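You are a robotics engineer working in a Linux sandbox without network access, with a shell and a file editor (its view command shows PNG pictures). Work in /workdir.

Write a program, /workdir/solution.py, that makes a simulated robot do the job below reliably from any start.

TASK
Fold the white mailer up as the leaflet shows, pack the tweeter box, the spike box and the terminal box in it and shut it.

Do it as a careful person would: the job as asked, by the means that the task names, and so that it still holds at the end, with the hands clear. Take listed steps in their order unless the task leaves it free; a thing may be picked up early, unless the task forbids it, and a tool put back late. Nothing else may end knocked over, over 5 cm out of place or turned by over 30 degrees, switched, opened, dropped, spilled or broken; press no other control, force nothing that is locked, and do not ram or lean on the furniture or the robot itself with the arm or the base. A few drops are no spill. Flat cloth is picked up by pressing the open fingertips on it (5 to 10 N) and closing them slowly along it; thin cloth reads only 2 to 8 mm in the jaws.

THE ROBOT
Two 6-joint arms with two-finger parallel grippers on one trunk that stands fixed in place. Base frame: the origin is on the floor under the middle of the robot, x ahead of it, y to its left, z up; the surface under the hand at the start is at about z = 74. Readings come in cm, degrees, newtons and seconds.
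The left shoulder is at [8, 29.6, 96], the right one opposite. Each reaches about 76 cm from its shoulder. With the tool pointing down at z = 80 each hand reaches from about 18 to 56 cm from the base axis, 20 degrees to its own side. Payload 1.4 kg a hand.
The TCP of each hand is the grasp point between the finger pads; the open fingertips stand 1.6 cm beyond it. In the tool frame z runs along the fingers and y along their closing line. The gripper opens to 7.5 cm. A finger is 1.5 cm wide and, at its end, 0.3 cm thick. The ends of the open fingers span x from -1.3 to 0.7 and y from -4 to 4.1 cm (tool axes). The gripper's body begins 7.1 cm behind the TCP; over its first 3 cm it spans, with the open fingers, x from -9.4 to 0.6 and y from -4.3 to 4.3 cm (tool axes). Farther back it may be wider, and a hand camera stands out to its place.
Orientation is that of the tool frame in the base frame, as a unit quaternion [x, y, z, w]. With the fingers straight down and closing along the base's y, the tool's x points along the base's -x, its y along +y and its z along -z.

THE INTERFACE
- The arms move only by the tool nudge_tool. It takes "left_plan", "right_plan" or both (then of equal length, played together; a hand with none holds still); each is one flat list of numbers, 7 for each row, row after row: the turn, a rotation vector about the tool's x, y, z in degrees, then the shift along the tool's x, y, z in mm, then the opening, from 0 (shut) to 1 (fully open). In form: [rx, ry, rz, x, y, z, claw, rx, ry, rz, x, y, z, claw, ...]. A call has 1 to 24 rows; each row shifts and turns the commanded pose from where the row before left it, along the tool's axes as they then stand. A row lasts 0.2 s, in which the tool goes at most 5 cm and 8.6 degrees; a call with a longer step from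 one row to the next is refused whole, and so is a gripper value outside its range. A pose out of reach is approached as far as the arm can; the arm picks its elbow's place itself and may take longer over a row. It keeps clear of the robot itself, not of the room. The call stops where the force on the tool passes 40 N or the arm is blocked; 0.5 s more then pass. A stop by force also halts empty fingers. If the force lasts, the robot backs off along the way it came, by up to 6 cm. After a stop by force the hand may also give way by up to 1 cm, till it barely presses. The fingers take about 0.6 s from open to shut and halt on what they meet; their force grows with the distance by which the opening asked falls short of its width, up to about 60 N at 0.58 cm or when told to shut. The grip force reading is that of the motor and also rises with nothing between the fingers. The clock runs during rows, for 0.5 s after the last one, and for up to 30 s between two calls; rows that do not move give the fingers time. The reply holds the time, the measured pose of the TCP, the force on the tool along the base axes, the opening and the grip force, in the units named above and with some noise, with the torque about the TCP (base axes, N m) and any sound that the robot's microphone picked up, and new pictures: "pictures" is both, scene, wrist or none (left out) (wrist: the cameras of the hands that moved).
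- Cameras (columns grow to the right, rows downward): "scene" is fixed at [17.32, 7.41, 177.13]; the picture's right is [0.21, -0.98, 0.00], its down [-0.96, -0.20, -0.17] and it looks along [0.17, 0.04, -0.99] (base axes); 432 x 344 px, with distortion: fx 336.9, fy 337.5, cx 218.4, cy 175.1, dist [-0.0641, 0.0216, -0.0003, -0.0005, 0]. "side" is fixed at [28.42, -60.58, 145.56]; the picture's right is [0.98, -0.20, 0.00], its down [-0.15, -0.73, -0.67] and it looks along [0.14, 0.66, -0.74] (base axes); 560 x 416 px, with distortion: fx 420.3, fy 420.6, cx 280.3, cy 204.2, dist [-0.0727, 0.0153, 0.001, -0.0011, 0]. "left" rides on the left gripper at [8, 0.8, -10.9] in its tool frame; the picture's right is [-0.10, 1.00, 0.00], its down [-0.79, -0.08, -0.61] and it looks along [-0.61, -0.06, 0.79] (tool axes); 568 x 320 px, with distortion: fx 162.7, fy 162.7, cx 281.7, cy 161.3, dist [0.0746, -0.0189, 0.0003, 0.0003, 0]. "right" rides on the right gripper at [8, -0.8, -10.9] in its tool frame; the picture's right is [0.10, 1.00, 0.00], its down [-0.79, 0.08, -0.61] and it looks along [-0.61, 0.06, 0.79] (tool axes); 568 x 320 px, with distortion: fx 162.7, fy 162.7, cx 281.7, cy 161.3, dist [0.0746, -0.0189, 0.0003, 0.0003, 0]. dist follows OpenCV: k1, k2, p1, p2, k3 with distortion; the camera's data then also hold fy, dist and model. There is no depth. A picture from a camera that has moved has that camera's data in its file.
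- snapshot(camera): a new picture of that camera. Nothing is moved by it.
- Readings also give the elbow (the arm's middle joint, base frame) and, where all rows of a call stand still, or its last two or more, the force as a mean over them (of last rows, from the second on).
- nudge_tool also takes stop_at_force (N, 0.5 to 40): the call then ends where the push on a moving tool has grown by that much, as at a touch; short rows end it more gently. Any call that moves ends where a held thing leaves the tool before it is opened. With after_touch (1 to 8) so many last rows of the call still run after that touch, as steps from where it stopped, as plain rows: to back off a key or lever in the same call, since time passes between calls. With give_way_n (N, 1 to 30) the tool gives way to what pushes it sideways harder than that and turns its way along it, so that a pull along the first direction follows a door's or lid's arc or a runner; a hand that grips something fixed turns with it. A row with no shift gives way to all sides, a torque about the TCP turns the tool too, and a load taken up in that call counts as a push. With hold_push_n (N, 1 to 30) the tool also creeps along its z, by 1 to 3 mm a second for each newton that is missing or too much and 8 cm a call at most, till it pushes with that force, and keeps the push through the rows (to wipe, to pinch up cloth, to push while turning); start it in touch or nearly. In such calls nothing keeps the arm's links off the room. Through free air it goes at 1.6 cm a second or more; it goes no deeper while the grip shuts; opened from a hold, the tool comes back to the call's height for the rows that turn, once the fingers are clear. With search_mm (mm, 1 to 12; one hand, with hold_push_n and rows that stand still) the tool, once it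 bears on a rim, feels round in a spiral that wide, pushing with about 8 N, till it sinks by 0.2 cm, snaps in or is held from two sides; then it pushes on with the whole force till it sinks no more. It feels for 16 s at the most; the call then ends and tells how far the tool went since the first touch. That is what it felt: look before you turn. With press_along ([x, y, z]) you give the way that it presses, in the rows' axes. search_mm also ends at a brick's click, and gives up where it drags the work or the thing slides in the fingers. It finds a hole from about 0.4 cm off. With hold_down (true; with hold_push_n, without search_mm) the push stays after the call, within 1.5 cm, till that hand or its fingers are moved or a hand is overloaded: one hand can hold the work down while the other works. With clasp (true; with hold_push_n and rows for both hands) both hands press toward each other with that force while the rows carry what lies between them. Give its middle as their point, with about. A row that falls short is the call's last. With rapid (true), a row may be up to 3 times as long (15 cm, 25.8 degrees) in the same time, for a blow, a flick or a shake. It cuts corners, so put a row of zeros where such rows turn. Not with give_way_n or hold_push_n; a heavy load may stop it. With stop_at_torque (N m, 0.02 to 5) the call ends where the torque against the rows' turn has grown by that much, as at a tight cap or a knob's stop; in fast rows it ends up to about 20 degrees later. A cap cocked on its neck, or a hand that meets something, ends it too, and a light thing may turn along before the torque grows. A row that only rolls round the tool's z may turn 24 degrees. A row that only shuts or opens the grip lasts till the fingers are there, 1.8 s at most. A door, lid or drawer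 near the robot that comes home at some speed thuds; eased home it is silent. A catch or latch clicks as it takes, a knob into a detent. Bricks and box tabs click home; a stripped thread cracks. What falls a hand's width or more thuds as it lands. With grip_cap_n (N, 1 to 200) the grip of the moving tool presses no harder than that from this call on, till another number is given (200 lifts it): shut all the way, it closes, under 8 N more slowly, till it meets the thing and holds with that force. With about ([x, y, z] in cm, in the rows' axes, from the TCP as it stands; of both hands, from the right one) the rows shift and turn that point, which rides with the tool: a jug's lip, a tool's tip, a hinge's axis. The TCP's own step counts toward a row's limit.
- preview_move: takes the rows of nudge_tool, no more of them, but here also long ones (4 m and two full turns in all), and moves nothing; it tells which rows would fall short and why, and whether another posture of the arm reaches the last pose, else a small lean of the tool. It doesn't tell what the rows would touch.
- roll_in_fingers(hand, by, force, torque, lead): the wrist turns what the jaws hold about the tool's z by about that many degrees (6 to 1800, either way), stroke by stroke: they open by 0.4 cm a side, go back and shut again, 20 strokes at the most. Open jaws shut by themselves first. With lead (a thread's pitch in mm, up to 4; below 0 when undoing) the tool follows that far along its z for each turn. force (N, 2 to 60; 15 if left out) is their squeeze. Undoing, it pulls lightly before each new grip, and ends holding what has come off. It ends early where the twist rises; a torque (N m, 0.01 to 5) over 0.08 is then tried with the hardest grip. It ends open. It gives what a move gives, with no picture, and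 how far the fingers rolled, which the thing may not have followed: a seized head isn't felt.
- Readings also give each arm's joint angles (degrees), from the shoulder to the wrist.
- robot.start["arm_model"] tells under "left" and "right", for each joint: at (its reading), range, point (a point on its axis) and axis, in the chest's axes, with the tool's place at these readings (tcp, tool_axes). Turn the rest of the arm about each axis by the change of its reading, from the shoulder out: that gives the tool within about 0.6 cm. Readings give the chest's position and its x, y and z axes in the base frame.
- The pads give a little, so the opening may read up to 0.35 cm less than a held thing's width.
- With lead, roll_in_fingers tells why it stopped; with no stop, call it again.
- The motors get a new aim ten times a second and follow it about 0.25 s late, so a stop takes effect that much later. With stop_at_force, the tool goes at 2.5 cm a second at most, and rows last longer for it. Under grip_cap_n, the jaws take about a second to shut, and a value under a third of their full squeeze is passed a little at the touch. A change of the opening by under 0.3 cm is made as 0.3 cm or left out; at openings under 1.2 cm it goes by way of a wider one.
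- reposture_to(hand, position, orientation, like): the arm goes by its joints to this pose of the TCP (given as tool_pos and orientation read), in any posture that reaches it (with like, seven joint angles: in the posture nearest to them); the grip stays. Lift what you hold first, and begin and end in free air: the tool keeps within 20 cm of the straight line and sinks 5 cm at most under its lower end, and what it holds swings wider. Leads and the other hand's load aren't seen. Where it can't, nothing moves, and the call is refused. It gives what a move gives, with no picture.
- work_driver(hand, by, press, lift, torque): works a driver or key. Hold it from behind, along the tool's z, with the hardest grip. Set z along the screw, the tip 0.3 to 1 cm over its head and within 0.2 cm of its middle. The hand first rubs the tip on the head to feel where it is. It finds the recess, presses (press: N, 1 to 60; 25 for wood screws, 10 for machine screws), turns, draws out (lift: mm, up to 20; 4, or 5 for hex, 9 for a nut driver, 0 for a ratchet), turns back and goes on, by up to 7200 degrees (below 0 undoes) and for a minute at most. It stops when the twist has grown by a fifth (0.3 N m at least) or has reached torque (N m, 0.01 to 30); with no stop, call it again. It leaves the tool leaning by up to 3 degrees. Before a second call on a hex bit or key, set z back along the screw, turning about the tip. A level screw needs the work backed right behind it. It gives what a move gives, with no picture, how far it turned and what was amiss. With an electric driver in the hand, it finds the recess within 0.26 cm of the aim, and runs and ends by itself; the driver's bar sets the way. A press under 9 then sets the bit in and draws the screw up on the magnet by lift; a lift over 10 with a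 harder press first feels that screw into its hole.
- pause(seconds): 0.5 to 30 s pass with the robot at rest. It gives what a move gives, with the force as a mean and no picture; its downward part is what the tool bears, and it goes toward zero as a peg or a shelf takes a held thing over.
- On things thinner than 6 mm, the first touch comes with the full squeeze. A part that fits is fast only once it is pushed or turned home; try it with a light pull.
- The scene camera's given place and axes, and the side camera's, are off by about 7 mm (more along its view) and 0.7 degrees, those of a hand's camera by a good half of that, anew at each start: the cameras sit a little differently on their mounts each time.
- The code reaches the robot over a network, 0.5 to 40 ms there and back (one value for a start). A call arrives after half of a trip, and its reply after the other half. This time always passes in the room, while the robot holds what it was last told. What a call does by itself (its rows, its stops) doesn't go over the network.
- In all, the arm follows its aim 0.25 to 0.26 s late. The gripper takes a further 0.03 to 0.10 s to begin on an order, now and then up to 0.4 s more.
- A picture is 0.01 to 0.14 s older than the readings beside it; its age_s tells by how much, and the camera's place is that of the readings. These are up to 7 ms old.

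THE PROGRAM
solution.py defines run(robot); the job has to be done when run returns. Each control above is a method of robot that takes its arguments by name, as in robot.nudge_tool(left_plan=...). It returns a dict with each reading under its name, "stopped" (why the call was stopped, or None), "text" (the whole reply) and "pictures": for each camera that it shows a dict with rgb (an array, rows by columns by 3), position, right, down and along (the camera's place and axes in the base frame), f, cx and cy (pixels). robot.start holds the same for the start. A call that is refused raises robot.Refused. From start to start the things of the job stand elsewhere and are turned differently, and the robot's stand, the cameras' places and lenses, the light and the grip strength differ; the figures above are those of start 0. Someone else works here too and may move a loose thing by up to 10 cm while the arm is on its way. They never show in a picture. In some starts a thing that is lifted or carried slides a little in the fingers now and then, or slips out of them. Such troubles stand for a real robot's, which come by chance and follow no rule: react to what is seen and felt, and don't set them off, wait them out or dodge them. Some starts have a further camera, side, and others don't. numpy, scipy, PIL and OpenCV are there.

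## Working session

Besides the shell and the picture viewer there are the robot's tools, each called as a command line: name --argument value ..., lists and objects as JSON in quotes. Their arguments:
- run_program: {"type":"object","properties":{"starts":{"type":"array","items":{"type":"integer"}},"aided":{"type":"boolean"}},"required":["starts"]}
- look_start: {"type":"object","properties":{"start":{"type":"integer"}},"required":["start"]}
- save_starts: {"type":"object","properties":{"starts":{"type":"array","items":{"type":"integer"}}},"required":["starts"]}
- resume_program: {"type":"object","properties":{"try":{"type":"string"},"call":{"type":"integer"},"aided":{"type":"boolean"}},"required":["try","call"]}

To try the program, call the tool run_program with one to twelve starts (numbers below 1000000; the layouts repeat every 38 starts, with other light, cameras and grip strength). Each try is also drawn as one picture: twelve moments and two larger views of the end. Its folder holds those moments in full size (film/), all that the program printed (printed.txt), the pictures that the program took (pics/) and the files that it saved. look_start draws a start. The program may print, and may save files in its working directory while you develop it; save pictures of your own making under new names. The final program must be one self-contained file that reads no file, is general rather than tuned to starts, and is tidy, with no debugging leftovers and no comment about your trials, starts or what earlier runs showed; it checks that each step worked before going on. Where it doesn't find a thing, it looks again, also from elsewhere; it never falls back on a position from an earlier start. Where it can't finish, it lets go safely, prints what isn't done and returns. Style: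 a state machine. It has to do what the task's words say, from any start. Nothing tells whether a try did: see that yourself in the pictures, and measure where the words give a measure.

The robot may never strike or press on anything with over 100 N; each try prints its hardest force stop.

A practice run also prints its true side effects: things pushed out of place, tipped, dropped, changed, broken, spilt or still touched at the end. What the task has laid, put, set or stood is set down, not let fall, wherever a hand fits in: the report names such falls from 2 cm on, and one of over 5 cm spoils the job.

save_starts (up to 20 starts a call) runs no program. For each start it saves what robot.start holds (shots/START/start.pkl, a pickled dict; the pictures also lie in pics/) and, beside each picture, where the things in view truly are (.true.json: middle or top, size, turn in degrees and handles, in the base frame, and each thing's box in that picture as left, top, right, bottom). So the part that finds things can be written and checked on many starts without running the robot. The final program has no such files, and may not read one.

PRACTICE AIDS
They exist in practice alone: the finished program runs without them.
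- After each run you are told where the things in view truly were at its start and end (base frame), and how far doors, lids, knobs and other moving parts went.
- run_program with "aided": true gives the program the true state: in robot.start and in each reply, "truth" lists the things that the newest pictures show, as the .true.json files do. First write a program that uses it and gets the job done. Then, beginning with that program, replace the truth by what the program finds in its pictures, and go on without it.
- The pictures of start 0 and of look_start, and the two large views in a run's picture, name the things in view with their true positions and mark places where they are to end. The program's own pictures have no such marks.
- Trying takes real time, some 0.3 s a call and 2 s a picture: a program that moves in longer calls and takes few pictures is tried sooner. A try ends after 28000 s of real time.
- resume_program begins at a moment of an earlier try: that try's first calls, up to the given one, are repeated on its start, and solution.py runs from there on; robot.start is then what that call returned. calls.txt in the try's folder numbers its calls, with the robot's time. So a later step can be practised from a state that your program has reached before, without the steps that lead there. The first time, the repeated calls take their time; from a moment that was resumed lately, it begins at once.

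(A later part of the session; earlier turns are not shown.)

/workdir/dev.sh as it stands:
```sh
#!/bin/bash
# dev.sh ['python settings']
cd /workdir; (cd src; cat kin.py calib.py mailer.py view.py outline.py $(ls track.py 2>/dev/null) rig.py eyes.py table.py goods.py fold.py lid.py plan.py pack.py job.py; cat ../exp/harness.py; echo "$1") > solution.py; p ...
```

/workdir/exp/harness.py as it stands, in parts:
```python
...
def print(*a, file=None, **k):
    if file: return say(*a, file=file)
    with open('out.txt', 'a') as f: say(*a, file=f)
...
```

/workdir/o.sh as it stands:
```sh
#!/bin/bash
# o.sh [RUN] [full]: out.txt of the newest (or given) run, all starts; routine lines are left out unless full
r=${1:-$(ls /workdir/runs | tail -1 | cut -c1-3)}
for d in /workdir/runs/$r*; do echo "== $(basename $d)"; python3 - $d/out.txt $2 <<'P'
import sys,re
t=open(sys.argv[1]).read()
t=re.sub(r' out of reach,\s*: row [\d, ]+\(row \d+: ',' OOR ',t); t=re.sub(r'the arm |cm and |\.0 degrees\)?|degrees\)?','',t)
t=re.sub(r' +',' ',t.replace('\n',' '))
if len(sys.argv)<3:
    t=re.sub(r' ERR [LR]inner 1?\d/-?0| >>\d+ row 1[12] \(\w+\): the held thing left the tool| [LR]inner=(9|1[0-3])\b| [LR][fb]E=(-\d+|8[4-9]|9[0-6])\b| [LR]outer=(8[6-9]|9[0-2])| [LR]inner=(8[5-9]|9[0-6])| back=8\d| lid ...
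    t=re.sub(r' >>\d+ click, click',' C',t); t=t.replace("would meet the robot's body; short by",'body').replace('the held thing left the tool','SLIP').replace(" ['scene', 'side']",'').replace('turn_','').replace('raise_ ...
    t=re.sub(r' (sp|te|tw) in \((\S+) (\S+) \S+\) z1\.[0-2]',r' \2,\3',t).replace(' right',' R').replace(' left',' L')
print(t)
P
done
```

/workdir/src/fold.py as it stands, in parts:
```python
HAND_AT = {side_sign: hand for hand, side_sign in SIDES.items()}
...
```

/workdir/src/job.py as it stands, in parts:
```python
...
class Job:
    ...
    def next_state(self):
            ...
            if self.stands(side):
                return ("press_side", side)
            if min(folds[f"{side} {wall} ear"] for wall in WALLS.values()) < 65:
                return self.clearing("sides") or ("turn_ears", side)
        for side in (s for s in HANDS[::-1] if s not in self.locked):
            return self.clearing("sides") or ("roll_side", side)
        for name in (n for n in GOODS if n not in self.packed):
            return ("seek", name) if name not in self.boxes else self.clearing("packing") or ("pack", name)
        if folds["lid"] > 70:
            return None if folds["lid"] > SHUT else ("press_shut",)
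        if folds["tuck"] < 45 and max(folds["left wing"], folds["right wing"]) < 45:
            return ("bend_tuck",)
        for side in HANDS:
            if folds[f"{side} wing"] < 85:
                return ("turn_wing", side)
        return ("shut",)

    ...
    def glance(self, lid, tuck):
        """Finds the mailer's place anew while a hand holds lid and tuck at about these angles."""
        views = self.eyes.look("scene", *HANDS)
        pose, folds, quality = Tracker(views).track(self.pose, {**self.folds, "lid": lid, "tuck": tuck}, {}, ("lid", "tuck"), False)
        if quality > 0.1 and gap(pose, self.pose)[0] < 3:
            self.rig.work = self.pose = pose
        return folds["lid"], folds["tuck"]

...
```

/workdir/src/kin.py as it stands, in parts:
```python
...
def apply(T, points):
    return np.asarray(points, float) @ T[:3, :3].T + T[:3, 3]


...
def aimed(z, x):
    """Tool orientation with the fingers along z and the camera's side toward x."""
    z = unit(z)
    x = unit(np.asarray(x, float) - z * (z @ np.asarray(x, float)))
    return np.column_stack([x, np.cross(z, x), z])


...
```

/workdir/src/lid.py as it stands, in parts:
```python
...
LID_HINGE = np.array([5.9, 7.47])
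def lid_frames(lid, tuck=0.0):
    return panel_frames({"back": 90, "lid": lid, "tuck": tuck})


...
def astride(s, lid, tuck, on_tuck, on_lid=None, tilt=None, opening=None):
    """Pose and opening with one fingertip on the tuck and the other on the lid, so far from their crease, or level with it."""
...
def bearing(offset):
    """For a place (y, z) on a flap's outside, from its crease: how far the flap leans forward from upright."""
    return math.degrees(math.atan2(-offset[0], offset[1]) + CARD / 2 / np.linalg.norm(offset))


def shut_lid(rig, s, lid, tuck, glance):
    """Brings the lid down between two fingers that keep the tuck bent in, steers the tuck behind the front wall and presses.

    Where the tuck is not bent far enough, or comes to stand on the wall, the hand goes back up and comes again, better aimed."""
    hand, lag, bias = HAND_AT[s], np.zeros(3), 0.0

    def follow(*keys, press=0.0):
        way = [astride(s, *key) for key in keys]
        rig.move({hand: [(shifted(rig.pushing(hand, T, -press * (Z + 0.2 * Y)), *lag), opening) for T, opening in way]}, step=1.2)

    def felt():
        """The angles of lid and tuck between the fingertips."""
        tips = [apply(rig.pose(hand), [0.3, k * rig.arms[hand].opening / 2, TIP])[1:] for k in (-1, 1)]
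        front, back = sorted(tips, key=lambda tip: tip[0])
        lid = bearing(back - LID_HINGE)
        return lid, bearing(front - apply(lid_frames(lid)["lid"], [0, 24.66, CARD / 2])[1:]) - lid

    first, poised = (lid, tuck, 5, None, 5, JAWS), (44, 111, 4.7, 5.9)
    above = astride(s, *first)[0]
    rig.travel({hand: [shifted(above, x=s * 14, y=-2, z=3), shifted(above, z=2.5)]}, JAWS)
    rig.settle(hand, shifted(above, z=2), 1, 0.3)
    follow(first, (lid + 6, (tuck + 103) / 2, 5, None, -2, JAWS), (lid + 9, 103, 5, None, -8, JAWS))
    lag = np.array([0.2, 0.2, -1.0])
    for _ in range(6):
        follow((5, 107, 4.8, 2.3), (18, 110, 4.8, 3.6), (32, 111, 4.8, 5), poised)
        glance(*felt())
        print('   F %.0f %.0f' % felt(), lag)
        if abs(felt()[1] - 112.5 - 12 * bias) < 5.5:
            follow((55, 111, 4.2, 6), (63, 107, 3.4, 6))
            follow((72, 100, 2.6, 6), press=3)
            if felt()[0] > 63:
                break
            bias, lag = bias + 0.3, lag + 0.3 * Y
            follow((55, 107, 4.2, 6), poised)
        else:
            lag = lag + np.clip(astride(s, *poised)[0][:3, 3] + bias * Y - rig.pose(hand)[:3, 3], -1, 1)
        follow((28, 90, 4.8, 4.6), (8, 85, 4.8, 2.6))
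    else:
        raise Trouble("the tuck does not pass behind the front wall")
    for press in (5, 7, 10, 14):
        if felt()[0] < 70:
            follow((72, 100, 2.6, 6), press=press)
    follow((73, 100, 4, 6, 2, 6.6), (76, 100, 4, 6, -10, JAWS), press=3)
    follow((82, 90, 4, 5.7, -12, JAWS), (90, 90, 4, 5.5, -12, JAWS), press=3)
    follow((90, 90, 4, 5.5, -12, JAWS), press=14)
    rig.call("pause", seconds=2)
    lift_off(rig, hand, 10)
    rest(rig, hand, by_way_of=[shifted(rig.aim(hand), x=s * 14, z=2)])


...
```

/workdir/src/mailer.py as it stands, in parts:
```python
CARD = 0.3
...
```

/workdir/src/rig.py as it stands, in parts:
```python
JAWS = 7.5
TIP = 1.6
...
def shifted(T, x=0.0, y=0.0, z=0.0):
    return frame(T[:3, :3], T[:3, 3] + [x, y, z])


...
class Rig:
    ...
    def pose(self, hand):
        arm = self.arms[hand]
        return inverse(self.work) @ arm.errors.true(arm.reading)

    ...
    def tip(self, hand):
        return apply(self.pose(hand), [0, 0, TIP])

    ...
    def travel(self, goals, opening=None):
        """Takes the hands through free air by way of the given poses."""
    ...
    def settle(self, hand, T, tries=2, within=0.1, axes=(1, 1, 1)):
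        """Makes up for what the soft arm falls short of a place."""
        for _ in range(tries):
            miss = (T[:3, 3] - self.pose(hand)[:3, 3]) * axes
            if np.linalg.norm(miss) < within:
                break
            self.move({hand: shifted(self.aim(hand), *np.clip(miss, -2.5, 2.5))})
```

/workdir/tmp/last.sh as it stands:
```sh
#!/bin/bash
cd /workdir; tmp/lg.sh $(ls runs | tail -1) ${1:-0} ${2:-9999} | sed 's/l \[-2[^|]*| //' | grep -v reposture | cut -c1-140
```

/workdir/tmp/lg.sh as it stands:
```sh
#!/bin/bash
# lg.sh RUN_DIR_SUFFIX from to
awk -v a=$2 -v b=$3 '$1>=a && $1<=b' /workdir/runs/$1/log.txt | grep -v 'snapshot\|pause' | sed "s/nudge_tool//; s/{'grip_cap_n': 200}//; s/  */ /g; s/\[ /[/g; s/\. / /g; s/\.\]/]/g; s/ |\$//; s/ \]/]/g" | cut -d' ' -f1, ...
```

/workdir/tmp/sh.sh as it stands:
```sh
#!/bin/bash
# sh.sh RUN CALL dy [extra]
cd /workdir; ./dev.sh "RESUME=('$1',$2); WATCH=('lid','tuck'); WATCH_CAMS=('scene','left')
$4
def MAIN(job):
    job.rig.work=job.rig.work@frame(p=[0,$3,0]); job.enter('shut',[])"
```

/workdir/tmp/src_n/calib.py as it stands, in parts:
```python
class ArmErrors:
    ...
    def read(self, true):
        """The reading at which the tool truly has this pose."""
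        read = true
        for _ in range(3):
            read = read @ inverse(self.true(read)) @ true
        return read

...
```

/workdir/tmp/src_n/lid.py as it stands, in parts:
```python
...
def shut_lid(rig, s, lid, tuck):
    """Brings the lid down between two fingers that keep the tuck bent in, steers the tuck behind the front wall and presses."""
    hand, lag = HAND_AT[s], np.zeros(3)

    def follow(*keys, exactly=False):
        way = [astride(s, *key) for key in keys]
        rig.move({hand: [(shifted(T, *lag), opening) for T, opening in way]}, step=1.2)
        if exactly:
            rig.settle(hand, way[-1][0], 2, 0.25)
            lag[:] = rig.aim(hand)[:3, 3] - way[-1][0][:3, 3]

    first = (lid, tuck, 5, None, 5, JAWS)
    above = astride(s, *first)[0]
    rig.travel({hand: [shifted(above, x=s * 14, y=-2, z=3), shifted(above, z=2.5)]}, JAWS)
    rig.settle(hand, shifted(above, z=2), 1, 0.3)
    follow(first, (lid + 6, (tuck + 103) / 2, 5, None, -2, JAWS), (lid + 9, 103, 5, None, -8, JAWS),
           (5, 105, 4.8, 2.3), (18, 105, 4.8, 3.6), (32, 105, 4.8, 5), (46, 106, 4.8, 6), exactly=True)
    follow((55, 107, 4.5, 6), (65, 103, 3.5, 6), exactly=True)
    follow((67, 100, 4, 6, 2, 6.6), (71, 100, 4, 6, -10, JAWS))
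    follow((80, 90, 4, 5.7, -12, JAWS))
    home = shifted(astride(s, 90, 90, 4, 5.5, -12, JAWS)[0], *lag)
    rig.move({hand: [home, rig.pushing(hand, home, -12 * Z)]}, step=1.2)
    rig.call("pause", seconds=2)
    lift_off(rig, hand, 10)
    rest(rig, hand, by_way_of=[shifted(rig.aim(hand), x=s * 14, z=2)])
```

```bash
cd /workdir; tmp/last.sh; ./o.sh
```

```text
581 r [1.3 8.5 25.6] z [-21 13] aim [1.2 8.5 25.6] F [-0 0 0] g 7.5 | lid=-10 tuck=51 M(0.2 1.0 -1)
584 r [1.1 8.5 24.9] z [-20 12] aim [1 8.6 25.2] F [-2 3 1] g 7.5 | lid=-10 tuck=51 M(0.2 1.0 -1)
587 r [1.2 4.5 18.1] z [-20 -1] aim [1.2 4.8 17.5] F [1 -2 2] g 7.5 | lid=-0 tuck=98 M(0.2 1.0 -1)
590 r [1.2 -1.1 11.7] z [-16 1] aim [1.4 -0.8 10.6] F [-0 0 5] g 6.3 | lid=50 tuck=93 M(0.2 1.0 -1)
597 r [2 2.5 16.4] z [-27 -7] aim [2 3.4 16.3] F [-0 -0 1] g 5.8 | lid=30 tuck=73 M(0.2 2.6 6)
600 r [2.1 0.1 11.1] z [-15 1] aim [1.9 0.2 10.5] F [0 1 2] g 6.3 | lid=63 tuck=59 M(0.1 3.8 10)
607 r [1.2 2.3 16.4] z [-27 -6] aim [1.1 2.4 16.8] F [-0 0 0] g 5.8 | lid=36 tuck=55 M(0.0 3.6 10)
610 r [1.1 -0.6 11.4] z [-15 2] aim [1 -0.8 11] F [-1 2 1] g 6.4 | lid=62 tuck=55 M(0.0 3.6 10)
617 r [1.2 -1 9.8] z [-15 8] aim [1 -1.8 9.2] F [1 2 2] g 6.1 | lid=71 tuck=55 M(0.0 3.6 10)
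620 r [1.2 -1.8 8] z [-15 9] aim [1.7 -3.3 7.3] F [0 2 2] g 6.4 | lid=83 tuck=55 M(0.0 3.6 10)
623 r [1.2 -2.6 8.8] z [-15 -8] aim [1.4 -3.4 8.2] F [-0 -1 3] g 7.5 | lid=86 tuck=54 M(0.0 3.6 10)
626 r [1 -2.6 8.5] z [-15 -9] aim [1.4 -4.1 7] F [-0 2 9] g 7.4 | lid=87 tuck=44 M(0.0 3.6 10)
629 r [1.2 -2.8 8.2] z [-14 -9] aim [2.9 -6.3 4.1] F [1 0 17] g 7.4 | lid=87 tuck=40 M(0.0 3.6 10)
633 r [1.4 -2.8 17.5] z [-13 -9] aim [1.2 -2.8 18.2] F [-2 2 1] g 7.5 | lid=54 tuck=43 M(0.0 3.6 10)
636 r [28.8 -4.9 19.3] z [0 10] aim [28.8 -4.8 19.4] F [0 1 0] g 0.0 | lid=54 tuck=43 M(0.0 3.5 9)
== 111_start64
#580 shut G 41,107:-5.2/50,93:-7.0 F 50 95 [ 0.2 0.2 -1. ] G 33,120:-3.6/63,59:-10.0 F 38 125 [ 0.67 1.2 -1.12] G 41,114:-4.5/62,55:-10.2 F 41 116 [-0.2 0.2 -0.58] lid=36 tuck=86 Rwing=90 moved (0.4 -0.3 9) POSE ERR (-0.2 -3.8 -1) ERR tuck 86/43 ERR lid 36/54 DONE t=971 real 85 
```

```bash
cd /workdir; python3 - <<'P'
t=open('src/lid.py').read()
a=t.index('    def felt():'); b=t.index('    follow((73, 100, 4, 6, 2')
t=t[:a]+'''    def felt():
        """The angles of lid and tuck between the fingertips, and how far from the tuck the rear one lies on the lid."""
        tips = [apply(rig.pose(hand), [0.3, k * rig.arms[hand].opening / 2, TIP])[1:] for k in (-1, 1)]
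        front, back = sorted(tips, key=lambda tip: tip[0])
        lid = bearing(back - LID_HINGE)
        crease = apply(lid_frames(lid)["lid"], [0, 24.66, CARD / 2])[1:]
        return lid, bearing(front - crease) - lid, np.clip(np.linalg.norm(back - crease), 4, 6.3)

    first = (lid, tuck, 5, None, 5, JAWS)
    above = astride(s, *first)[0]
    rig.travel({hand: [shifted(above, x=s * 14, y=-2, z=3), shifted(above, z=2.5)]}, JAWS)
    rig.settle(hand, shifted(above, z=2), 1, 0.3)
    follow(first, (lid + 6, (tuck + 103) / 2, 5, None, -2, JAWS), (lid + 9, 103, 5, None, -8, JAWS))
    lag = np.array([0.2, 0.1, -1.0])
    follow((5, 110, 4.8, 2.5), (18, 115, 4.8, 3.9), (32, 118, 4.8, 5.2), (44, 118, 4.7, 6))
    glance(*felt()[:2])
    print('   F %.0f %.0f %.1f' % felt())
    lag, (lid, tuck, on_lid) = rig.lag(hand), felt()
    bend = max(tuck, 116)
    follow((lid - 2, bend, 0.77 * on_lid, on_lid))
    print('   F %.0f %.0f %.1f' % felt())
    for press in (3, 4, 5, 7, 10, 14):
        if felt()[0] < 63:
            follow((52, bend, 0.72 * on_lid, on_lid), (56, bend, 0.7 * on_lid, on_lid), (63, bend - 7, 0.57 * on_lid, on_lid))
            bend += 4
        follow((72, 101, 2.6, on_lid), press=press)
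        if felt()[0] > 70:
            break
'''+t[b:]
t=t.replace("hand, lag, bias = HAND_AT[s], np.zeros(3), 0.0","hand, lag = HAND_AT[s], np.zeros(3)")
open('src/lid.py','w').write(t)
P
tmp/sh.sh 104_start64 580 -0.9
```

```text
(no output)
```

resume_program --try "104_start64" --call 580 --aided true

```text
start 64: the program ran to its end; ended at 954 s after 46 calls; force stops 0; side effects: none; picture: runs/112_start64/film.png
truly, at the start (base frame, cm): white mailer middle [27.1, 9.8, 74.1], turned -94.0 degrees; tweeter box middle [24.7, 43.1, 74.9], turned -5.0 degrees; white mailer inside top [27.5, 9.8, 74.3], turned -94.0 degrees; spike box middle [33.2, -30.6, 74.8], turned -93.0 degrees; terminal box middle [35.9, -16.9, 74.8], turned 94.0 degrees; white mailer right outer wall middle [26.2, -4.2, 74.1], turned to -0.0 degrees (shut 90.0, open 0.0); white mailer right wall top middle [25.9, -8.1, 74.1], turned to 0.0 degrees (shut 90.0, open 0.0); white mailer right inner wall middle [25.7, -12.0, 74.1], turned to 0.0 degrees (shut 90.0, open 0.0); white mailer right back ear middle [35.7, -3.4, 74.1], turned to 0.0 degrees (shut 90.0, open 0.0); white mailer right front ear middle [16.9, -2.2, 74.1], turned to -0.0 degrees (shut 90.0, open 0.0); white mailer back wall middle [36.6, 9.2, 74.1], turned to -0.0 degrees (shut 90.0, open 0.0); white mailer left outer wall middle [28.0, 23.8, 74.1], turned to -0.0 degrees (shut 90.0, open 0.0); white mailer right lid wing middle [45.2, -3.3, 74.1], turned to 0.0 degrees (shut 90.0, open 0.0); white mailer front wall middle [17.6, 10.4, 74.1], turned to -0.0 degrees (shut 90.0, open 0.0); white mailer left wall top middle [28.2, 27.8, 74.1], turned to 0.0 degrees (shut 90.0, open 0.0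); white mailer left back ear middle [37.3, 21.8, 74.1], turned to 0.0 degrees (shut 90.0, open 0.0)
truly, at the end (base frame, cm): white mailer left wall top middle [39.8, 10.9, 81.5], turned to 78.7 degrees (shut 90.0, open 0.0); white mailer right wall top middle [40.1, -9.1, 81.5], turned to 77.8 degrees (shut 90.0, open 0.0); white mailer left outer wall middle [39.8, 11.2, 77.8], turned to 89.7 degrees (shut 90.0, open 0.0); white mailer right outer wall middle [40.1, -9.5, 77.8], turned to 89.7 degrees (shut 90.0, open 0.0); white mailer left inner wall middle [39.8, 10.5, 78.0], turned to 100.7 degrees (shut 90.0, open 0.0); white mailer left lid wing middle [39.9, 10.0, 78.5], turned to 91.4 degrees (shut 90.0, open 0.0); white mailer right inner wall middle [40.1, -8.8, 78.0], turned to 101.5 degrees (shut 90.0, open 0.0); white mailer right lid wing middle [40.3, -8.2, 78.5], turned to 93.4 degrees (shut 90.0, open 0.0); red plug middle [43.8, -50.6, 74.7], turned -90.0 degrees; red lead middle [31.4, -53.0, 74.3]; white mailer lid middle [40.0, 0.9, 81.2], turned to 91.4 degrees (shut 90.0, open 0.0); white mailer front wall middle [34.0, 0.8, 77.8], turned to 89.3 degrees (shut 90.0, open 0.0); white mailer tuck flap middle [34.3, 0.8, 77.7], turned to 88.2 degrees (shut 90.0, open 0.0); red plug middle [43.8, -55.4, 74.7], turned -90.0 degrees; white mailer back wall middle [45.8, 1.0, 77.8], turned to 90.9 degrees (shut 90.0, open 0.0); test amplifier middle [58.5, -55.5, 77.7], turned -90.0 degrees
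truly, parts that move: white mailer right outer wall turns from 90 (shut) to 0 (open) degrees: -0 at the start, -0 to 89.7 on the way, 89.7 at the end; white mailer right wall top turns from 90 (shut) to 0 (open) degrees: 0 at the start, 0 to 78.6 on the way, 77.8 at the end; white mailer right inner wall turns from 90 (shut) to 0 (open) degrees: 0 at the start, 0 to 101.5 on the way, 101.5 at the end; white mailer right back ear turns from 90 (shut) to 0 (open) degrees: 0 at the start, 0 to 0 on the way, 0 at the end; white mailer right front ear turns from 90 (shut) to 0 (open) degrees: -0 at the start, -0 to -0 on the way, -0 at the end; white mailer back wall turns from 90 (shut) to 0 (open) degrees: -0 at the start, -0 to 91 on the way, 90.9 at the end; white mailer left outer wall turns from 90 (shut) to 0 (open) degrees: -0 at the start, -0 to 89.7 on the way, 89.7 at the end; white mailer right lid wing turns from 90 (shut) to 0 (open) degrees: 0 at the start, 0 to 93.5 on the way, 93.4 at the end
DONE
```

```bash
cd /workdir; tmp/last.sh; ./o.sh
```

```text
581 r [1.3 8.5 25.6] z [-21 13] aim [1.2 8.5 25.6] F [2 -3 -1] g 7.5 | lid=-10 tuck=51 M(0.2 1.0 -1)
584 r [1.1 8.5 25.2] z [-21 12] aim [1 8.6 25.2] F [-0 0 -0] g 7.5 | lid=-10 tuck=51 M(0.2 1.0 -1)
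587 r [1.3 4.4 18.1] z [-20 -1] aim [1.2 4.8 17.5] F [-0 -0 2] g 7.5 | lid=6 tuck=93 M(0.2 1.0 -1)
590 r [1.1 -0.8 11.8] z [-16 2] aim [1.4 -0.6 10.5] F [-0 0 4] g 5.7 | lid=48 tuck=102 M(0.2 1.0 -1)
597 r [0.8 -1.4 11.6] z [-17 4] aim [1.5 -1.1 10.6] F [-1 -0 4] g 4.8 | lid=50 tuck=116 M(-0.4 -0.1 0)
600 r [0.7 -2.1 10.3] z [-17 8] aim [1.5 -2.2 9] F [1 -3 6] g 5.0 | lid=60 tuck=112 M(-0.4 0.0 0)
603 r [0.7 -3 8.1] z [-16 12] aim [2.2 -3.9 6.6] F [-2 1 5] g 5.3 | lid=80 tuck=98 M(-0.4 0.0 0)
606 r [0.9 -3 8.2] z [-16 -10] aim [1.9 -3.4 7.4] F [0 -2 2] g 7.5 | lid=90 tuck=89 M(-0.4 0.0 0)
609 r [0.7 -3.2 8] z [-16 -10] aim [1.9 -4.1 6.3] F [-0 1 10] g 7.5 | lid=92 tuck=88 M(-0.4 0.0 0)
612 r [0.7 -3.3 7.8] z [-16 -10] aim [3.4 -6.3 3.3] F [-0 0 20] g 7.5 | lid=92 tuck=88 M(-0.4 0.0 0)
616 r [1 -3.4 17.8] z [-15 -10] aim [0.8 -3.3 17.8] F [1 -2 -1] g 7.5 | lid=91 tuck=88 M(-0.4 0.0 0)
619 r [28.8 -4.5 19.4] z [-0 10] aim [28.8 -4.4 19.4] F [0 1 0] g 0.0 | lid=91 ? M(-0.4 0.1 0)
== 112_start64
#580 shut G 42,119:-4.1/48,102:-6.1 F 49 104 4.9 F 50 118 5.0 lid=90 tuck=86 DONE t=954 real 58 
```

```bash
cd /workdir; tmp/sh.sh 104_start64 580 0.9
```

```text
(no output)
```

resume_program --try "104_start64" --call 580 --aided true

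```text
start 64: the program ran to its end; ended at 955 s after 55 calls; force stops 0; side effects: none; picture: runs/113_start64/film.png
truly, at the start (base frame, cm): white mailer middle [27.1, 9.8, 74.1], turned -94.0 degrees; tweeter box middle [24.7, 43.1, 74.9], turned -5.0 degrees; white mailer inside top [27.5, 9.8, 74.3], turned -94.0 degrees; spike box middle [33.2, -30.6, 74.8], turned -93.0 degrees; terminal box middle [35.9, -16.9, 74.8], turned 94.0 degrees; white mailer right outer wall middle [26.2, -4.2, 74.1], turned to -0.0 degrees (shut 90.0, open 0.0); white mailer right wall top middle [25.9, -8.1, 74.1], turned to 0.0 degrees (shut 90.0, open 0.0); white mailer right inner wall middle [25.7, -12.0, 74.1], turned to 0.0 degrees (shut 90.0, open 0.0); white mailer right back ear middle [35.7, -3.4, 74.1], turned to 0.0 degrees (shut 90.0, open 0.0); white mailer right front ear middle [16.9, -2.2, 74.1], turned to -0.0 degrees (shut 90.0, open 0.0); white mailer back wall middle [36.6, 9.2, 74.1], turned to -0.0 degrees (shut 90.0, open 0.0); white mailer left outer wall middle [28.0, 23.8, 74.1], turned to -0.0 degrees (shut 90.0, open 0.0); white mailer right lid wing middle [45.2, -3.3, 74.1], turned to 0.0 degrees (shut 90.0, open 0.0); white mailer front wall middle [17.6, 10.4, 74.1], turned to -0.0 degrees (shut 90.0, open 0.0); white mailer left wall top middle [28.2, 27.8, 74.1], turned to 0.0 degrees (shut 90.0, open 0.0); white mailer left back ear middle [37.3, 21.8, 74.1], turned to 0.0 degrees (shut 90.0, open 0.0)
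truly, at the end (base frame, cm): white mailer middle [39.9, 0.9, 74.1], turned -89.0 degrees; tweeter box middle [40.2, 1.1, 75.2], turned -90.0 degrees; terminal box middle [40.3, -4.7, 75.1], turned 1.0 degrees; white mailer left wall top middle [39.7, 11.0, 81.5], turned to 78.9 degrees (shut 90.0, open 0.0); white mailer right wall top middle [40.0, -9.1, 81.5], turned to 78.0 degrees (shut 90.0, open 0.0); white mailer left lid wing middle [39.2, 10.1, 80.4], turned to 91.4 degrees (shut 90.0, open 0.0); white mailer right lid wing middle [39.6, -8.1, 80.4], turned to 93.4 degrees (shut 90.0, open 0.0); white mailer left outer wall middle [39.7, 11.3, 77.8], turned to 89.7 degrees (shut 90.0, open 0.0); white mailer right outer wall middle [40.1, -9.4, 77.8], turned to 89.7 degrees (shut 90.0, open 0.0); white mailer left inner wall middle [39.7, 10.6, 78.0], turned to 100.4 degrees (shut 90.0, open 0.0); white mailer right inner wall middle [40.0, -8.7, 78.0], turned to 101.3 degrees (shut 90.0, open 0.0); red plug middle [43.8, -50.6, 74.7], turned -90.0 degrees; white mailer lid middle [40.2, 0.9, 83.1], turned to 72.9 degrees (shut 90.0, open 0.0); red lead middle [31.4, -53.0, 74.3]; white mailer tuck flap middle [34.5, 0.8, 81.4], turned to 102.6 degrees (shut 90.0, open 0.0); white mailer front wall middle [33.9, 0.8, 77.8], turned to 89.5 degrees (shut 90.0, open 0.0)
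truly, parts that move: white mailer right outer wall turns from 90 (shut) to 0 (open) degrees: -0 at the start, -0 to 89.7 on the way, 89.7 at the end; white mailer right wall top turns from 90 (shut) to 0 (open) degrees: 0 at the start, 0 to 78.6 on the way, 78 at the end; white mailer right inner wall turns from 90 (shut) to 0 (open) degrees: 0 at the start, 0 to 101.3 on the way, 101.3 at the end; white mailer right back ear turns from 90 (shut) to 0 (open) degrees: 0 at the start, 0 to 0 on the way, 0 at the end; white mailer right front ear turns from 90 (shut) to 0 (open) degrees: -0 at the start, -0 to -0 on the way, -0 at the end; white mailer back wall turns from 90 (shut) to 0 (open) degrees: -0 at the start, -0 to 91 on the way, 90.8 at the end; white mailer left outer wall turns from 90 (shut) to 0 (open) degrees: -0 at the start, -0 to 89.7 on the way, 89.7 at the end; white mailer right lid wing turns from 90 (shut) to 0 (open) degrees: 0 at the start, 0 to 93.5 on the way, 93.4 at the end
DONE
```

```bash
cd /workdir; tmp/last.sh | tail -n +3 | head -8; ./o.sh; tmp/sh.sh 104_start64 580 0
```

```text
587 r [1.4 4.7 18.6] z [-22 2] aim [1.2 4.8 17.4] F [-0 1 4] g 7.5 | lid=3 tuck=98 M(0.2 -0.8 -1)
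590 r [1.2 -1.4 11.8] z [-16 1] aim [1.4 -0.6 10.5] F [0 -1 3] g 6.0 | lid=42 tuck=114 M(0.2 -0.8 -1)
597 r [1 -0.2 11.8] z [-16 -2] aim [1.4 0.3 10.8] F [1 -2 4] g 5.7 | lid=39 tuck=121
600 r [0.9 -0.9 10] z [-16 9] aim [1.4 -1.1 8.6] F [1 -2 5] g 5.7 | lid=52 tuck=124
603 r [0.8 -1 9.1] z [-16 10] aim [2 -2.8 6.7] F [1 -0 9] g 6.1 | lid=58 tuck=125
606 r [0.8 -1 9.1] z [-16 10] aim [2.3 -3.2 6.3] F [1 -1 9] g 6.1 | lid=59 tuck=125
609 r [0.8 -1.3 8.7] z [-16 9] aim [2.5 -3.5 6] F [0 0 9] g 6.1 | lid=65 tuck=124
612 r [0.9 -1.4 8.6] z [-15 9] aim [3 -4.3 5.3] F [1 -2 10] g 6.1 | lid=66 tuck=124
== 113_start64
#580 shut G 72,126:-3.0/43,118:-4.2 F 42 119 6.0 F 39 122 6.2 lid=73 tuck=113 Lwing=140 Rwing=123 ERR Rwing 123/93 ERR tuck 113/103 ERR Lwing 140/91 DONE t=955 real 60 
```

resume_program --try "104_start64" --call 580 --aided true

```text
start 64: the program ran to its end; ended at 952 s after 46 calls; force stops 0; side effects: none; picture: runs/114_start64/film.png
truly, at the start (base frame, cm): white mailer middle [27.1, 9.8, 74.1], turned -94.0 degrees; tweeter box middle [24.7, 43.1, 74.9], turned -5.0 degrees; white mailer inside top [27.5, 9.8, 74.3], turned -94.0 degrees; spike box middle [33.2, -30.6, 74.8], turned -93.0 degrees; terminal box middle [35.9, -16.9, 74.8], turned 94.0 degrees; white mailer right outer wall middle [26.2, -4.2, 74.1], turned to -0.0 degrees (shut 90.0, open 0.0); white mailer right wall top middle [25.9, -8.1, 74.1], turned to 0.0 degrees (shut 90.0, open 0.0); white mailer right inner wall middle [25.7, -12.0, 74.1], turned to 0.0 degrees (shut 90.0, open 0.0); white mailer right back ear middle [35.7, -3.4, 74.1], turned to 0.0 degrees (shut 90.0, open 0.0); white mailer right front ear middle [16.9, -2.2, 74.1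], turned to -0.0 degrees (shut 90.0, open 0.0); white mailer back wall middle [36.6, 9.2, 74.1], turned to -0.0 degrees (shut 90.0, open 0.0); white mailer left outer wall middle [28.0, 23.8, 74.1], turned to -0.0 degrees (shut 90.0, open 0.0); white mailer right lid wing middle [45.2, -3.3, 74.1], turned to 0.0 degrees (shut 90.0, open 0.0); white mailer front wall middle [17.6, 10.4, 74.1], turned to -0.0 degrees (shut 90.0, open 0.0); white mailer left wall top middle [28.2, 27.8, 74.1], turned to 0.0 degrees (shut 90.0, open 0.0); white mailer left back ear middle [37.3, 21.8, 74.1], turned to 0.0 degrees (shut 90.0, open 0.0)
truly, at the end (base frame, cm): white mailer left wall top middle [39.7, 10.9, 81.5], turned to 78.7 degrees (shut 90.0, open 0.0); white mailer right wall top middle [40.1, -9.1, 81.5], turned to 77.9 degrees (shut 90.0, open 0.0); white mailer left outer wall middle [39.7, 11.3, 77.8], turned to 89.7 degrees (shut 90.0, open 0.0); white mailer right outer wall middle [40.1, -9.4, 77.8], turned to 89.7 degrees (shut 90.0, open 0.0); white mailer left inner wall middle [39.7, 10.6, 78.0], turned to 100.6 degrees (shut 90.0, open 0.0); white mailer left lid wing middle [39.9, 10.1, 78.5], turned to 91.4 degrees (shut 90.0, open 0.0); white mailer right inner wall middle [40.1, -8.7, 78.0], turned to 101.4 degrees (shut 90.0, open 0.0); white mailer right lid wing middle [40.2, -8.1, 78.5], turned to 93.4 degrees (shut 90.0, open 0.0); red plug middle [43.8, -50.6, 74.7], turned -90.0 degrees; red lead middle [31.4, -53.0, 74.3]; white mailer lid middle [39.9, 0.9, 81.2], turned to 91.4 degrees (shut 90.0, open 0.0); white mailer front wall middle [33.9, 0.8, 77.8], turned to 89.5 degrees (shut 90.0, open 0.0); red plug middle [43.8, -55.4,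 74.7], turned -90.0 degrees; white mailer back wall middle [45.7, 1.0, 77.8], turned to 90.9 degrees (shut 90.0, open 0.0); test amplifier middle [58.5, -55.5, 77.7], turned -90.0 degrees
truly, parts that move: white mailer right outer wall turns from 90 (shut) to 0 (open) degrees: -0 at the start, -0 to 89.7 on the way, 89.7 at the end; white mailer right wall top turns from 90 (shut) to 0 (open) degrees: 0 at the start, 0 to 78.6 on the way, 77.9 at the end; white mailer right inner wall turns from 90 (shut) to 0 (open) degrees: 0 at the start, 0 to 101.4 on the way, 101.4 at the end; white mailer right back ear turns from 90 (shut) to 0 (open) degrees: 0 at the start, 0 to 0 on the way, 0 at the end; white mailer right front ear turns from 90 (shut) to 0 (open) degrees: -0 at the start, -0 to -0 on the way, -0 at the end; white mailer back wall turns from 90 (shut) to 0 (open) degrees: -0 at the start, -0 to 91 on the way, 90.9 at the end; white mailer left outer wall turns from 90 (shut) to 0 (open) degrees: -0 at the start, -0 to 89.7 on the way, 89.7 at the end; white mailer right lid wing turns from 90 (shut) to 0 (open) degrees: 0 at the start, 0 to 93.5 on the way, 93.4 at the end
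DONE
```

```bash
cd /workdir; tmp/last.sh | tail -n +3 | head -8; ./o.sh
```

```text
587 r [1.4 4.6 18.2] z [-22 2] aim [1.2 4.8 17.4] F [1 -3 3] g 7.5 | lid=6 tuck=97
590 r [1.1 -0.9 12] z [-16 3] aim [1.4 -0.6 10.5] F [0 -1 4] g 5.7 | lid=41 tuck=113
597 r [1.1 -0.2 12.4] z [-16 -3] aim [1.4 -0.3 10.9] F [2 -3 4] g 5.4 | lid=36 tuck=118
600 r [1 -1.3 10.2] z [-16 10] aim [1.4 -1.9 8.5] F [2 -2 8] g 5.4 | lid=55 tuck=120
603 r [1.1 -2.3 8.2] z [-16 11] aim [2.1 -3.5 6.3] F [-1 -1 6] g 5.7 | lid=76 tuck=109
606 r [1.1 -2.8 8.1] z [-16 -9] aim [1.8 -3.4 7.2] F [0 -2 3] g 7.5 | lid=92 tuck=88
609 r [0.9 -2.9 8] z [-16 -10] aim [1.8 -4 6] F [-0 3 10] g 7.5 | lid=92 tuck=88
612 r [0.9 -3 7.8] z [-15 -10] aim [3.4 -6.2 3.1] F [-0 1 21] g 7.5 | lid=92 tuck=88
== 114_start64
#580 shut G 43,114:-4.7/41,113:-4.6 F 41 115 5.4 F 37 120 5.6 lid=91 tuck=85 DONE t=952 real 77 
```

```bash
cd /workdir; tmp/lg.sh 113_start64 612 700 | sed 's/l \[-2[^|]*| //' | grep -v reposture | cut -c1-140; ls runs/113_start64 runs/113_start64/film
```

```text
612 r [0.9 -1.4 8.6] z [-15 9] aim [3 -4.3 5.3] F [1 -2 10] g 6.1 | lid=66 tuck=124
615 r [1 -1.6 9.3] z [-16 -7] aim [1.8 -3 7.6] F [0 -2 6] g 7.5 | lid=71 tuck=104
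618 r [0.8 -1.7 9.2] z [-16 -7] aim [1.8 -3.6 6.5] F [1 1 12] g 7.5 | lid=71 tuck=104
621 r [1 -1.8 8.8] z [-15 -7] aim [3.3 -5.8 3.5] F [0 -2 20] g 7.5 | lid=73 tuck=103
625 r [1.2 -1.9 18.6] z [-14 -7] aim [1 -1.9 18.7] F [2 -2 -2] g 7.5 | lid=73 tuck=103
628 r [29.2 -4.7 19.3] z [-0 10] aim [29.2 -4.6 19.4] F [-0 2 1] g 0.0 | lid=73 tuck=103
runs/113_start64:
calls.txt
ck_580.pkl
film
film.png
glance_596.pkl
log.txt
look_635.pkl
out.txt
pics
printed.txt
solution.py

runs/113_start64/film:
00_919s.png
01_924s.png
02_927s.png
03_931s.png
04_937s.png
05_938s.png
06_940s.png
07_941s.png
08_943s.png
09_950s.png
10_954s.png
11_955s.png
```

```bash
cd /workdir; python3 - <<'P'
from PIL import Image
import glob
fs=sorted(glob.glob('runs/113_start64/pics/*.png')); print([f.split('/')[-1] for f in fs[-8:]])
P
python3 tmp/v1.py 113_start64:635; cat tmp/v1.py
```

```text
['677_scene.png', '678_left.png', '680_scene.png', '681_left.png', '683_scene.png', '684_side.png', '685_left.png', '686_right.png']
exec(open('/workdir/off.py').read())
rows=[]
for a in sys.argv[1:]:
    run,n=a.split(':'); d=look(run,int(n)); ims=[]
    for v in [v for v in d['views'] if v.camera!='side']:
        im=np.clip(v.rgb-4,0,255).astype(np.uint8)[...,::-1]
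        P=np.vstack([apply(F,o) for F,o in zip(placed(d['M'],{**d['folds'],**d['expected'],**d['true']}),OUTLINES.values())]); p=v.project(P)
        lo=np.clip(p.min(0)-15,0,v.size).astype(int); hi=np.clip(p.max(0)+15,0,v.size).astype(int)
        im=im[lo[1]:hi[1],lo[0]:hi[0]]
        if v.camera in HANDS: im=im[::-1,::-1]
        sc=min(450/im.shape[1],330/im.shape[0]); im=cv2.resize(im,None,fx=sc,fy=sc,interpolation=cv2.INTER_CUBIC)
        cv2.putText(im,f'{a} {v.camera} x{sc:.1f}',(3,14),0,.45,(0,0,255),1)
        ims.append(np.pad(im,((0,332-im.shape[0]),(0,452-im.shape[1]),(0,0))))
    rows.append(np.hstack(ims))
cv2.imwrite('/workdir/tmp/a.png',np.vstack(rows))
```

View /workdir/tmp/a.png

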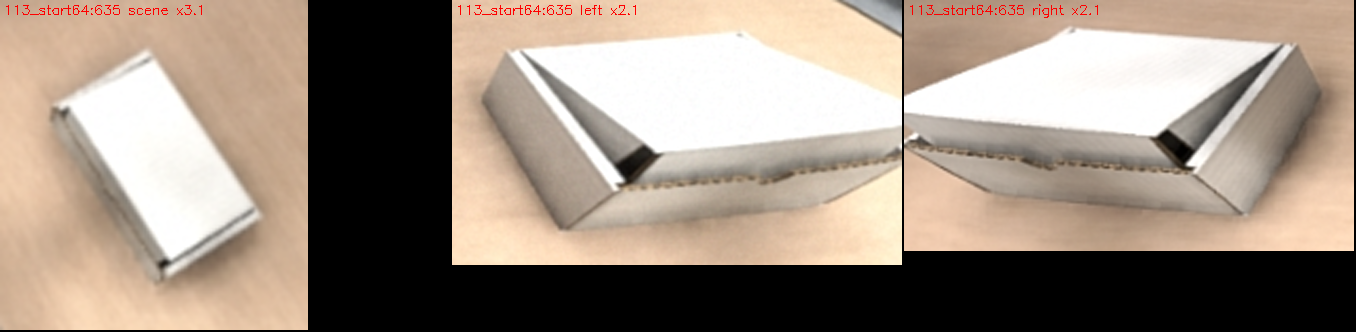

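```bash
cd /workdir; python3 - <<'P'
t=open('src/lid.py').read()
a=t.index('    lag = np.array([0.2, 0.1'); b=t.index('    follow((73, 100, 4, 6, 2')
t=t[:a]+'''    lag = np.array([0.2, 0.1, -1.0])
    follow((5, 110, 4.8, 2.5), (18, 114, 4.8, 3.9), (32, 117, 4.8, 5.2), (44, 117, 4.7, 6))
    glance(*felt()[:2])
    lag, bend = np.minimum(rig.lag(hand), 0.4), 113
    for press in (3, 4, 5, 7, 10):
        lid, tuck, on_lid = felt()
        print('   F %.0f %.0f %.1f' % felt())
        if lid > 70:
            break
        if lid < 59 and tuck < bend - 3:
            follow((min(lid, 52) - 2, bend, 0.77 * on_lid, on_lid))
        if lid < 59:
            follow((55, bend, 0.7 * on_lid, on_lid), (63, bend - 7, 0.57 * on_lid, on_lid))
        follow((72, 100, 2.6, on_lid), press=press)
        if felt()[0] < 59 and felt()[1] < 118:
            bend += 6
        else:
            lag[1] -= 0.3
    lag[1] = 0
'''+t[b:]
t=t.replace("np.clip(np.linalg.norm(back - crease), 4, 6.3)","np.clip(np.linalg.norm(back - crease), 4, 6)")
t=t.replace('''    Where the tuck is not bent far enough, or comes to stand on the wall, the hand goes back up and comes again, better aimed."""''','''    Where the tuck is not bent far enough, or comes to stand on the wall, the fingers pinch it farther in."""''')
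open('src/lid.py','w').write(t)
t=open('src/job.py').read()
t=t.replace('if folds["lid"] > 70:','if folds["lid"] > 61:')
open('src/job.py','w').write(t)
P
sed -i "s/job.enter('shut',\[\])\"/job.run()\"/" tmp/sh.sh; cat tmp/sh.sh; tmp/sh.sh 104_start64 580 0.9
```

```text
#!/bin/bash
# sh.sh RUN CALL dy [extra]
cd /workdir; ./dev.sh "RESUME=('$1',$2); WATCH=('lid','tuck'); WATCH_CAMS=('scene','left')
$4
def MAIN(job):
    job.rig.work=job.rig.work@frame(p=[0,$3,0]); job.run()"
```

resume_program --try "104_start64" --call 580 --aided true

```text
start 64: the program ran to its end; ended at 952 s after 43 calls; force stops 0; side effects: none; picture: runs/115_start64/film.png
truly, at the start (base frame, cm): white mailer middle [27.1, 9.8, 74.1], turned -94.0 degrees; tweeter box middle [24.7, 43.1, 74.9], turned -5.0 degrees; white mailer inside top [27.5, 9.8, 74.3], turned -94.0 degrees; spike box middle [33.2, -30.6, 74.8], turned -93.0 degrees; terminal box middle [35.9, -16.9, 74.8], turned 94.0 degrees; white mailer right outer wall middle [26.2, -4.2, 74.1], turned to -0.0 degrees (shut 90.0, open 0.0); white mailer right wall top middle [25.9, -8.1, 74.1], turned to 0.0 degrees (shut 90.0, open 0.0); white mailer right inner wall middle [25.7, -12.0, 74.1], turned to 0.0 degrees (shut 90.0, open 0.0); white mailer right back ear middle [35.7, -3.4, 74.1], turned to 0.0 degrees (shut 90.0, open 0.0); white mailer right front ear middle [16.9, -2.2, 74.1], turned to -0.0 degrees (shut 90.0, open 0.0); white mailer back wall middle [36.6, 9.2, 74.1], turned to -0.0 degrees (shut 90.0, open 0.0); white mailer left outer wall middle [28.0, 23.8, 74.1], turned to -0.0 degrees (shut 90.0, open 0.0); white mailer right lid wing middle [45.2, -3.3, 74.1], turned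 to 0.0 degrees (shut 90.0, open 0.0); white mailer front wall middle [17.6, 10.4, 74.1], turned to -0.0 degrees (shut 90.0, open 0.0); white mailer left wall top middle [28.2, 27.8, 74.1], turned to 0.0 degrees (shut 90.0, open 0.0); white mailer left back ear middle [37.3, 21.8, 74.1], turned to 0.0 degrees (shut 90.0, open 0.0)
truly, at the end (base frame, cm): white mailer left wall top middle [39.7, 10.9, 81.5], turned to 79.1 degrees (shut 90.0, open 0.0); white mailer right wall top middle [40.0, -9.1, 81.5], turned to 78.2 degrees (shut 90.0, open 0.0); white mailer left outer wall middle [39.7, 11.3, 77.8], turned to 89.7 degrees (shut 90.0, open 0.0); white mailer right outer wall middle [40.0, -9.4, 77.8], turned to 89.7 degrees (shut 90.0, open 0.0); white mailer left inner wall middle [39.7, 10.6, 78.0], turned to 100.2 degrees (shut 90.0, open 0.0); white mailer left lid wing middle [39.8, 10.1, 78.5], turned to 91.4 degrees (shut 90.0, open 0.0); white mailer right inner wall middle [40.0, -8.7, 78.0], turned to 101.1 degrees (shut 90.0, open 0.0); white mailer right lid wing middle [40.1, -8.1, 78.5], turned to 93.4 degrees (shut 90.0, open 0.0); red plug middle [43.8, -50.6, 74.7], turned -90.0 degrees; red lead middle [31.4, -53.0, 74.3]; white mailer lid middle [39.8, 0.9, 81.2], turned to 91.3 degrees (shut 90.0, open 0.0); white mailer front wall middle [33.9, 0.8, 77.8], turned to 89.3 degrees (shut 90.0, open 0.0); red plug middle [43.8, -55.4, 74.7], turned -90.0 degrees; white mailer back wall middle [45.6, 1.0, 77.8], turned to 91.0 degrees (shut 90.0, open 0.0); test amplifier middle [58.5, -55.5, 77.7], turned -90.0 degrees
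truly, parts that move: white mailer right outer wall turns from 90 (shut) to 0 (open) degrees: -0 at the start, -0 to 89.7 on the way, 89.7 at the end; white mailer right wall top turns from 90 (shut) to 0 (open) degrees: 0 at the start, 0 to 78.6 on the way, 78.2 at the end; white mailer right inner wall turns from 90 (shut) to 0 (open) degrees: 0 at the start, 0 to 101.1 on the way, 101.1 at the end; white mailer right back ear turns from 90 (shut) to 0 (open) degrees: 0 at the start, 0 to 0 on the way, 0 at the end; white mailer right front ear turns from 90 (shut) to 0 (open) degrees: -0 at the start, -0 to -0 on the way, -0 at the end; white mailer back wall turns from 90 (shut) to 0 (open) degrees: -0 at the start, -0 to 91 on the way, 91 at the end; white mailer left outer wall turns from 90 (shut) to 0 (open) degrees: -0 at the start, -0 to 89.7 on the way, 89.7 at the end; white mailer right lid wing turns from 90 (shut) to 0 (open) degrees: 0 at the start, 0 to 93.5 on the way, 93.4 at the end
DONE
```

```bash
cd /workdir; tmp/last.sh | tail -n +3 | head -12; ./o.sh; tmp/sh.sh 104_start64 580 -1.1
```

```text
587 r [1.3 4.7 18.6] z [-22 2] aim [1.2 4.8 17.4] F [1 -2 3] g 7.5 | lid=2 tuck=97 M(0.2 -0.8 -1)
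590 r [1.2 -1.7 11.2] z [-16 0] aim [1.4 -0.6 10.5] F [1 -2 2] g 5.8 | lid=48 tuck=115 M(0.2 -0.8 -1)
597 r [1 -1.4 10.1] z [-16 8] aim [1.4 -1.6 9] F [1 -1 2] g 6.4 | lid=54 tuck=112
600 r [1 -1.9 9] z [-15 8] aim [2 -3.1 7] F [0 -1 8] g 6.1 | lid=67 tuck=110
603 r [1.1 -2.6 8.9] z [-15 -8] aim [1.8 -3.6 8] F [1 -2 3] g 7.5 | lid=81 tuck=98
606 r [0.9 -2.8 8.1] z [-16 -9] aim [1.8 -4.3 6.8] F [-0 2 7] g 7.5 | lid=91 tuck=88
609 r [1 -3 7.8] z [-15 -9] aim [3.3 -6.5 3.8] F [0 1 16] g 7.5 | lid=91 tuck=88
613 r [1.3 -2.9 17.3] z [-14 -9] aim [1 -3 17.8] F [1 -2 -2] g 7.5 | lid=91 tuck=88
616 r [29.1 -5 19.4] z [0 10] aim [29.2 -4.9 19.4] F [-0 -0 0] g 0.0 | lid=91 ?
== 115_start64
#580 shut G 50,114:-4.9/48,115:-4.7 F 47 118 6.0 F 70 111 6.0 lid=91 tuck=85 DONE t=952 real 61 
```

resume_program --try "104_start64" --call 580 --aided true

```text
start 64: the program ran to its end; ended at 1058 s after 94 calls; force stops 0; side effects: mailer flap is still touched; picture: runs/116_start64/film.png
truly, at the start (base frame, cm): white mailer middle [27.1, 9.8, 74.1], turned -94.0 degrees; tweeter box middle [24.7, 43.1, 74.9], turned -5.0 degrees; white mailer inside top [27.5, 9.8, 74.3], turned -94.0 degrees; spike box middle [33.2, -30.6, 74.8], turned -93.0 degrees; terminal box middle [35.9, -16.9, 74.8], turned 94.0 degrees; white mailer right outer wall middle [26.2, -4.2, 74.1], turned to -0.0 degrees (shut 90.0, open 0.0); white mailer right wall top middle [25.9, -8.1, 74.1], turned to 0.0 degrees (shut 90.0, open 0.0); white mailer right inner wall middle [25.7, -12.0, 74.1], turned to 0.0 degrees (shut 90.0, open 0.0); white mailer right back ear middle [35.7, -3.4, 74.1], turned to 0.0 degrees (shut 90.0, open 0.0); white mailer right front ear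 middle [16.9, -2.2, 74.1], turned to -0.0 degrees (shut 90.0, open 0.0); white mailer back wall middle [36.6, 9.2, 74.1], turned to -0.0 degrees (shut 90.0, open 0.0); white mailer left outer wall middle [28.0, 23.8, 74.1], turned to -0.0 degrees (shut 90.0, open 0.0); white mailer right lid wing middle [45.2, -3.3, 74.1], turned to 0.0 degrees (shut 90.0, open 0.0); white mailer front wall middle [17.6, 10.4, 74.1], turned to -0.0 degrees (shut 90.0, open 0.0); white mailer left wall top middle [28.2, 27.8, 74.1], turned to 0.0 degrees (shut 90.0, open 0.0); white mailer left back ear middle [37.3, 21.8, 74.1], turned to 0.0 degrees (shut 90.0, open 0.0)
truly, at the end (base frame, cm): white mailer middle [34.0, -15.8, 81.5], turned 180.0 degrees; tweeter box middle [34.0, -18.7, 82.8], turned 180.0 degrees; white mailer inside top [34.0, -16.2, 81.7], turned 180.0 degrees; spike box middle [40.0, -17.8, 82.4], turned 90.0 degrees; terminal box middle [28.2, -18.0, 82.9], turned -90.0 degrees; white mailer tuck flap middle [34.9, -19.5, 103.8], turned to -0.7 degrees (shut 90.0, open 0.0); white mailer lid middle [34.5, -20.7, 94.9], turned to 5.4 degrees (shut 90.0, open 0.0); white mailer right lid wing middle [25.5, -17.9, 94.9], turned to 93.1 degrees (shut 90.0, open 0.0); white mailer left lid wing middle [43.7, -18.0, 94.1], turned to 91.0 degrees (shut 90.0, open 0.0); white mailer right wall top middle [24.3, -15.3, 89.3], turned to 77.0 degrees (shut 90.0, open 0.0); white mailer back wall middle [34.1, -21.6, 85.6], turned to 88.7 degrees (shut 90.0, open 0.0); white mailer left wall top middle [44.3, -15.4, 88.5], turned to 77.8 degrees (shut 90.0, open 0.0); white mailer right inner wall middle [24.5, -15.5, 85.8], turned to 102.3 degrees (shut 90.0, open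 0.0); white mailer right outer wall middle [23.8, -15.5, 85.6], turned to 89.7 degrees (shut 90.0, open 0.0); white mailer front wall middle [34.2, -9.7, 84.8], turned to 89.9 degrees (shut 90.0, open 0.0); white mailer left back ear middle [44.2, -19.0, 84.9], turned to 89.5 degrees (shut 90.0, open 0.0)
truly, parts that move: white mailer right outer wall turns from 90 (shut) to 0 (open) degrees: -0 at the start, -0 to 89.7 on the way, 89.7 at the end; white mailer right wall top turns from 90 (shut) to 0 (open) degrees: 0 at the start, 0 to 78.6 on the way, 77 at the end; white mailer right inner wall turns from 90 (shut) to 0 (open) degrees: 0 at the start, 0 to 102.3 on the way, 102.3 at the end; white mailer right back ear turns from 90 (shut) to 0 (open) degrees: 0 at the start, 0 to 89.5 on the way, 89.5 at the end; white mailer right front ear turns from 90 (shut) to 0 (open) degrees: -0 at the start, -0 to -0 on the way, -0 at the end; white mailer back wall turns from 90 (shut) to 0 (open) degrees: -0 at the start, -0 to 91.1 on the way, 88.7 at the end; white mailer left outer wall turns from 90 (shut) to 0 (open) degrees: -0 at the start, -0 to 89.7 on the way, 89.7 at the end; white mailer right lid wing turns from 90 (shut) to 0 (open) degrees: 0 at the start, 0 to 93.5 on the way, 93.1 at the end
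GIVE UP the mailer is not to be seen lying on the table
```

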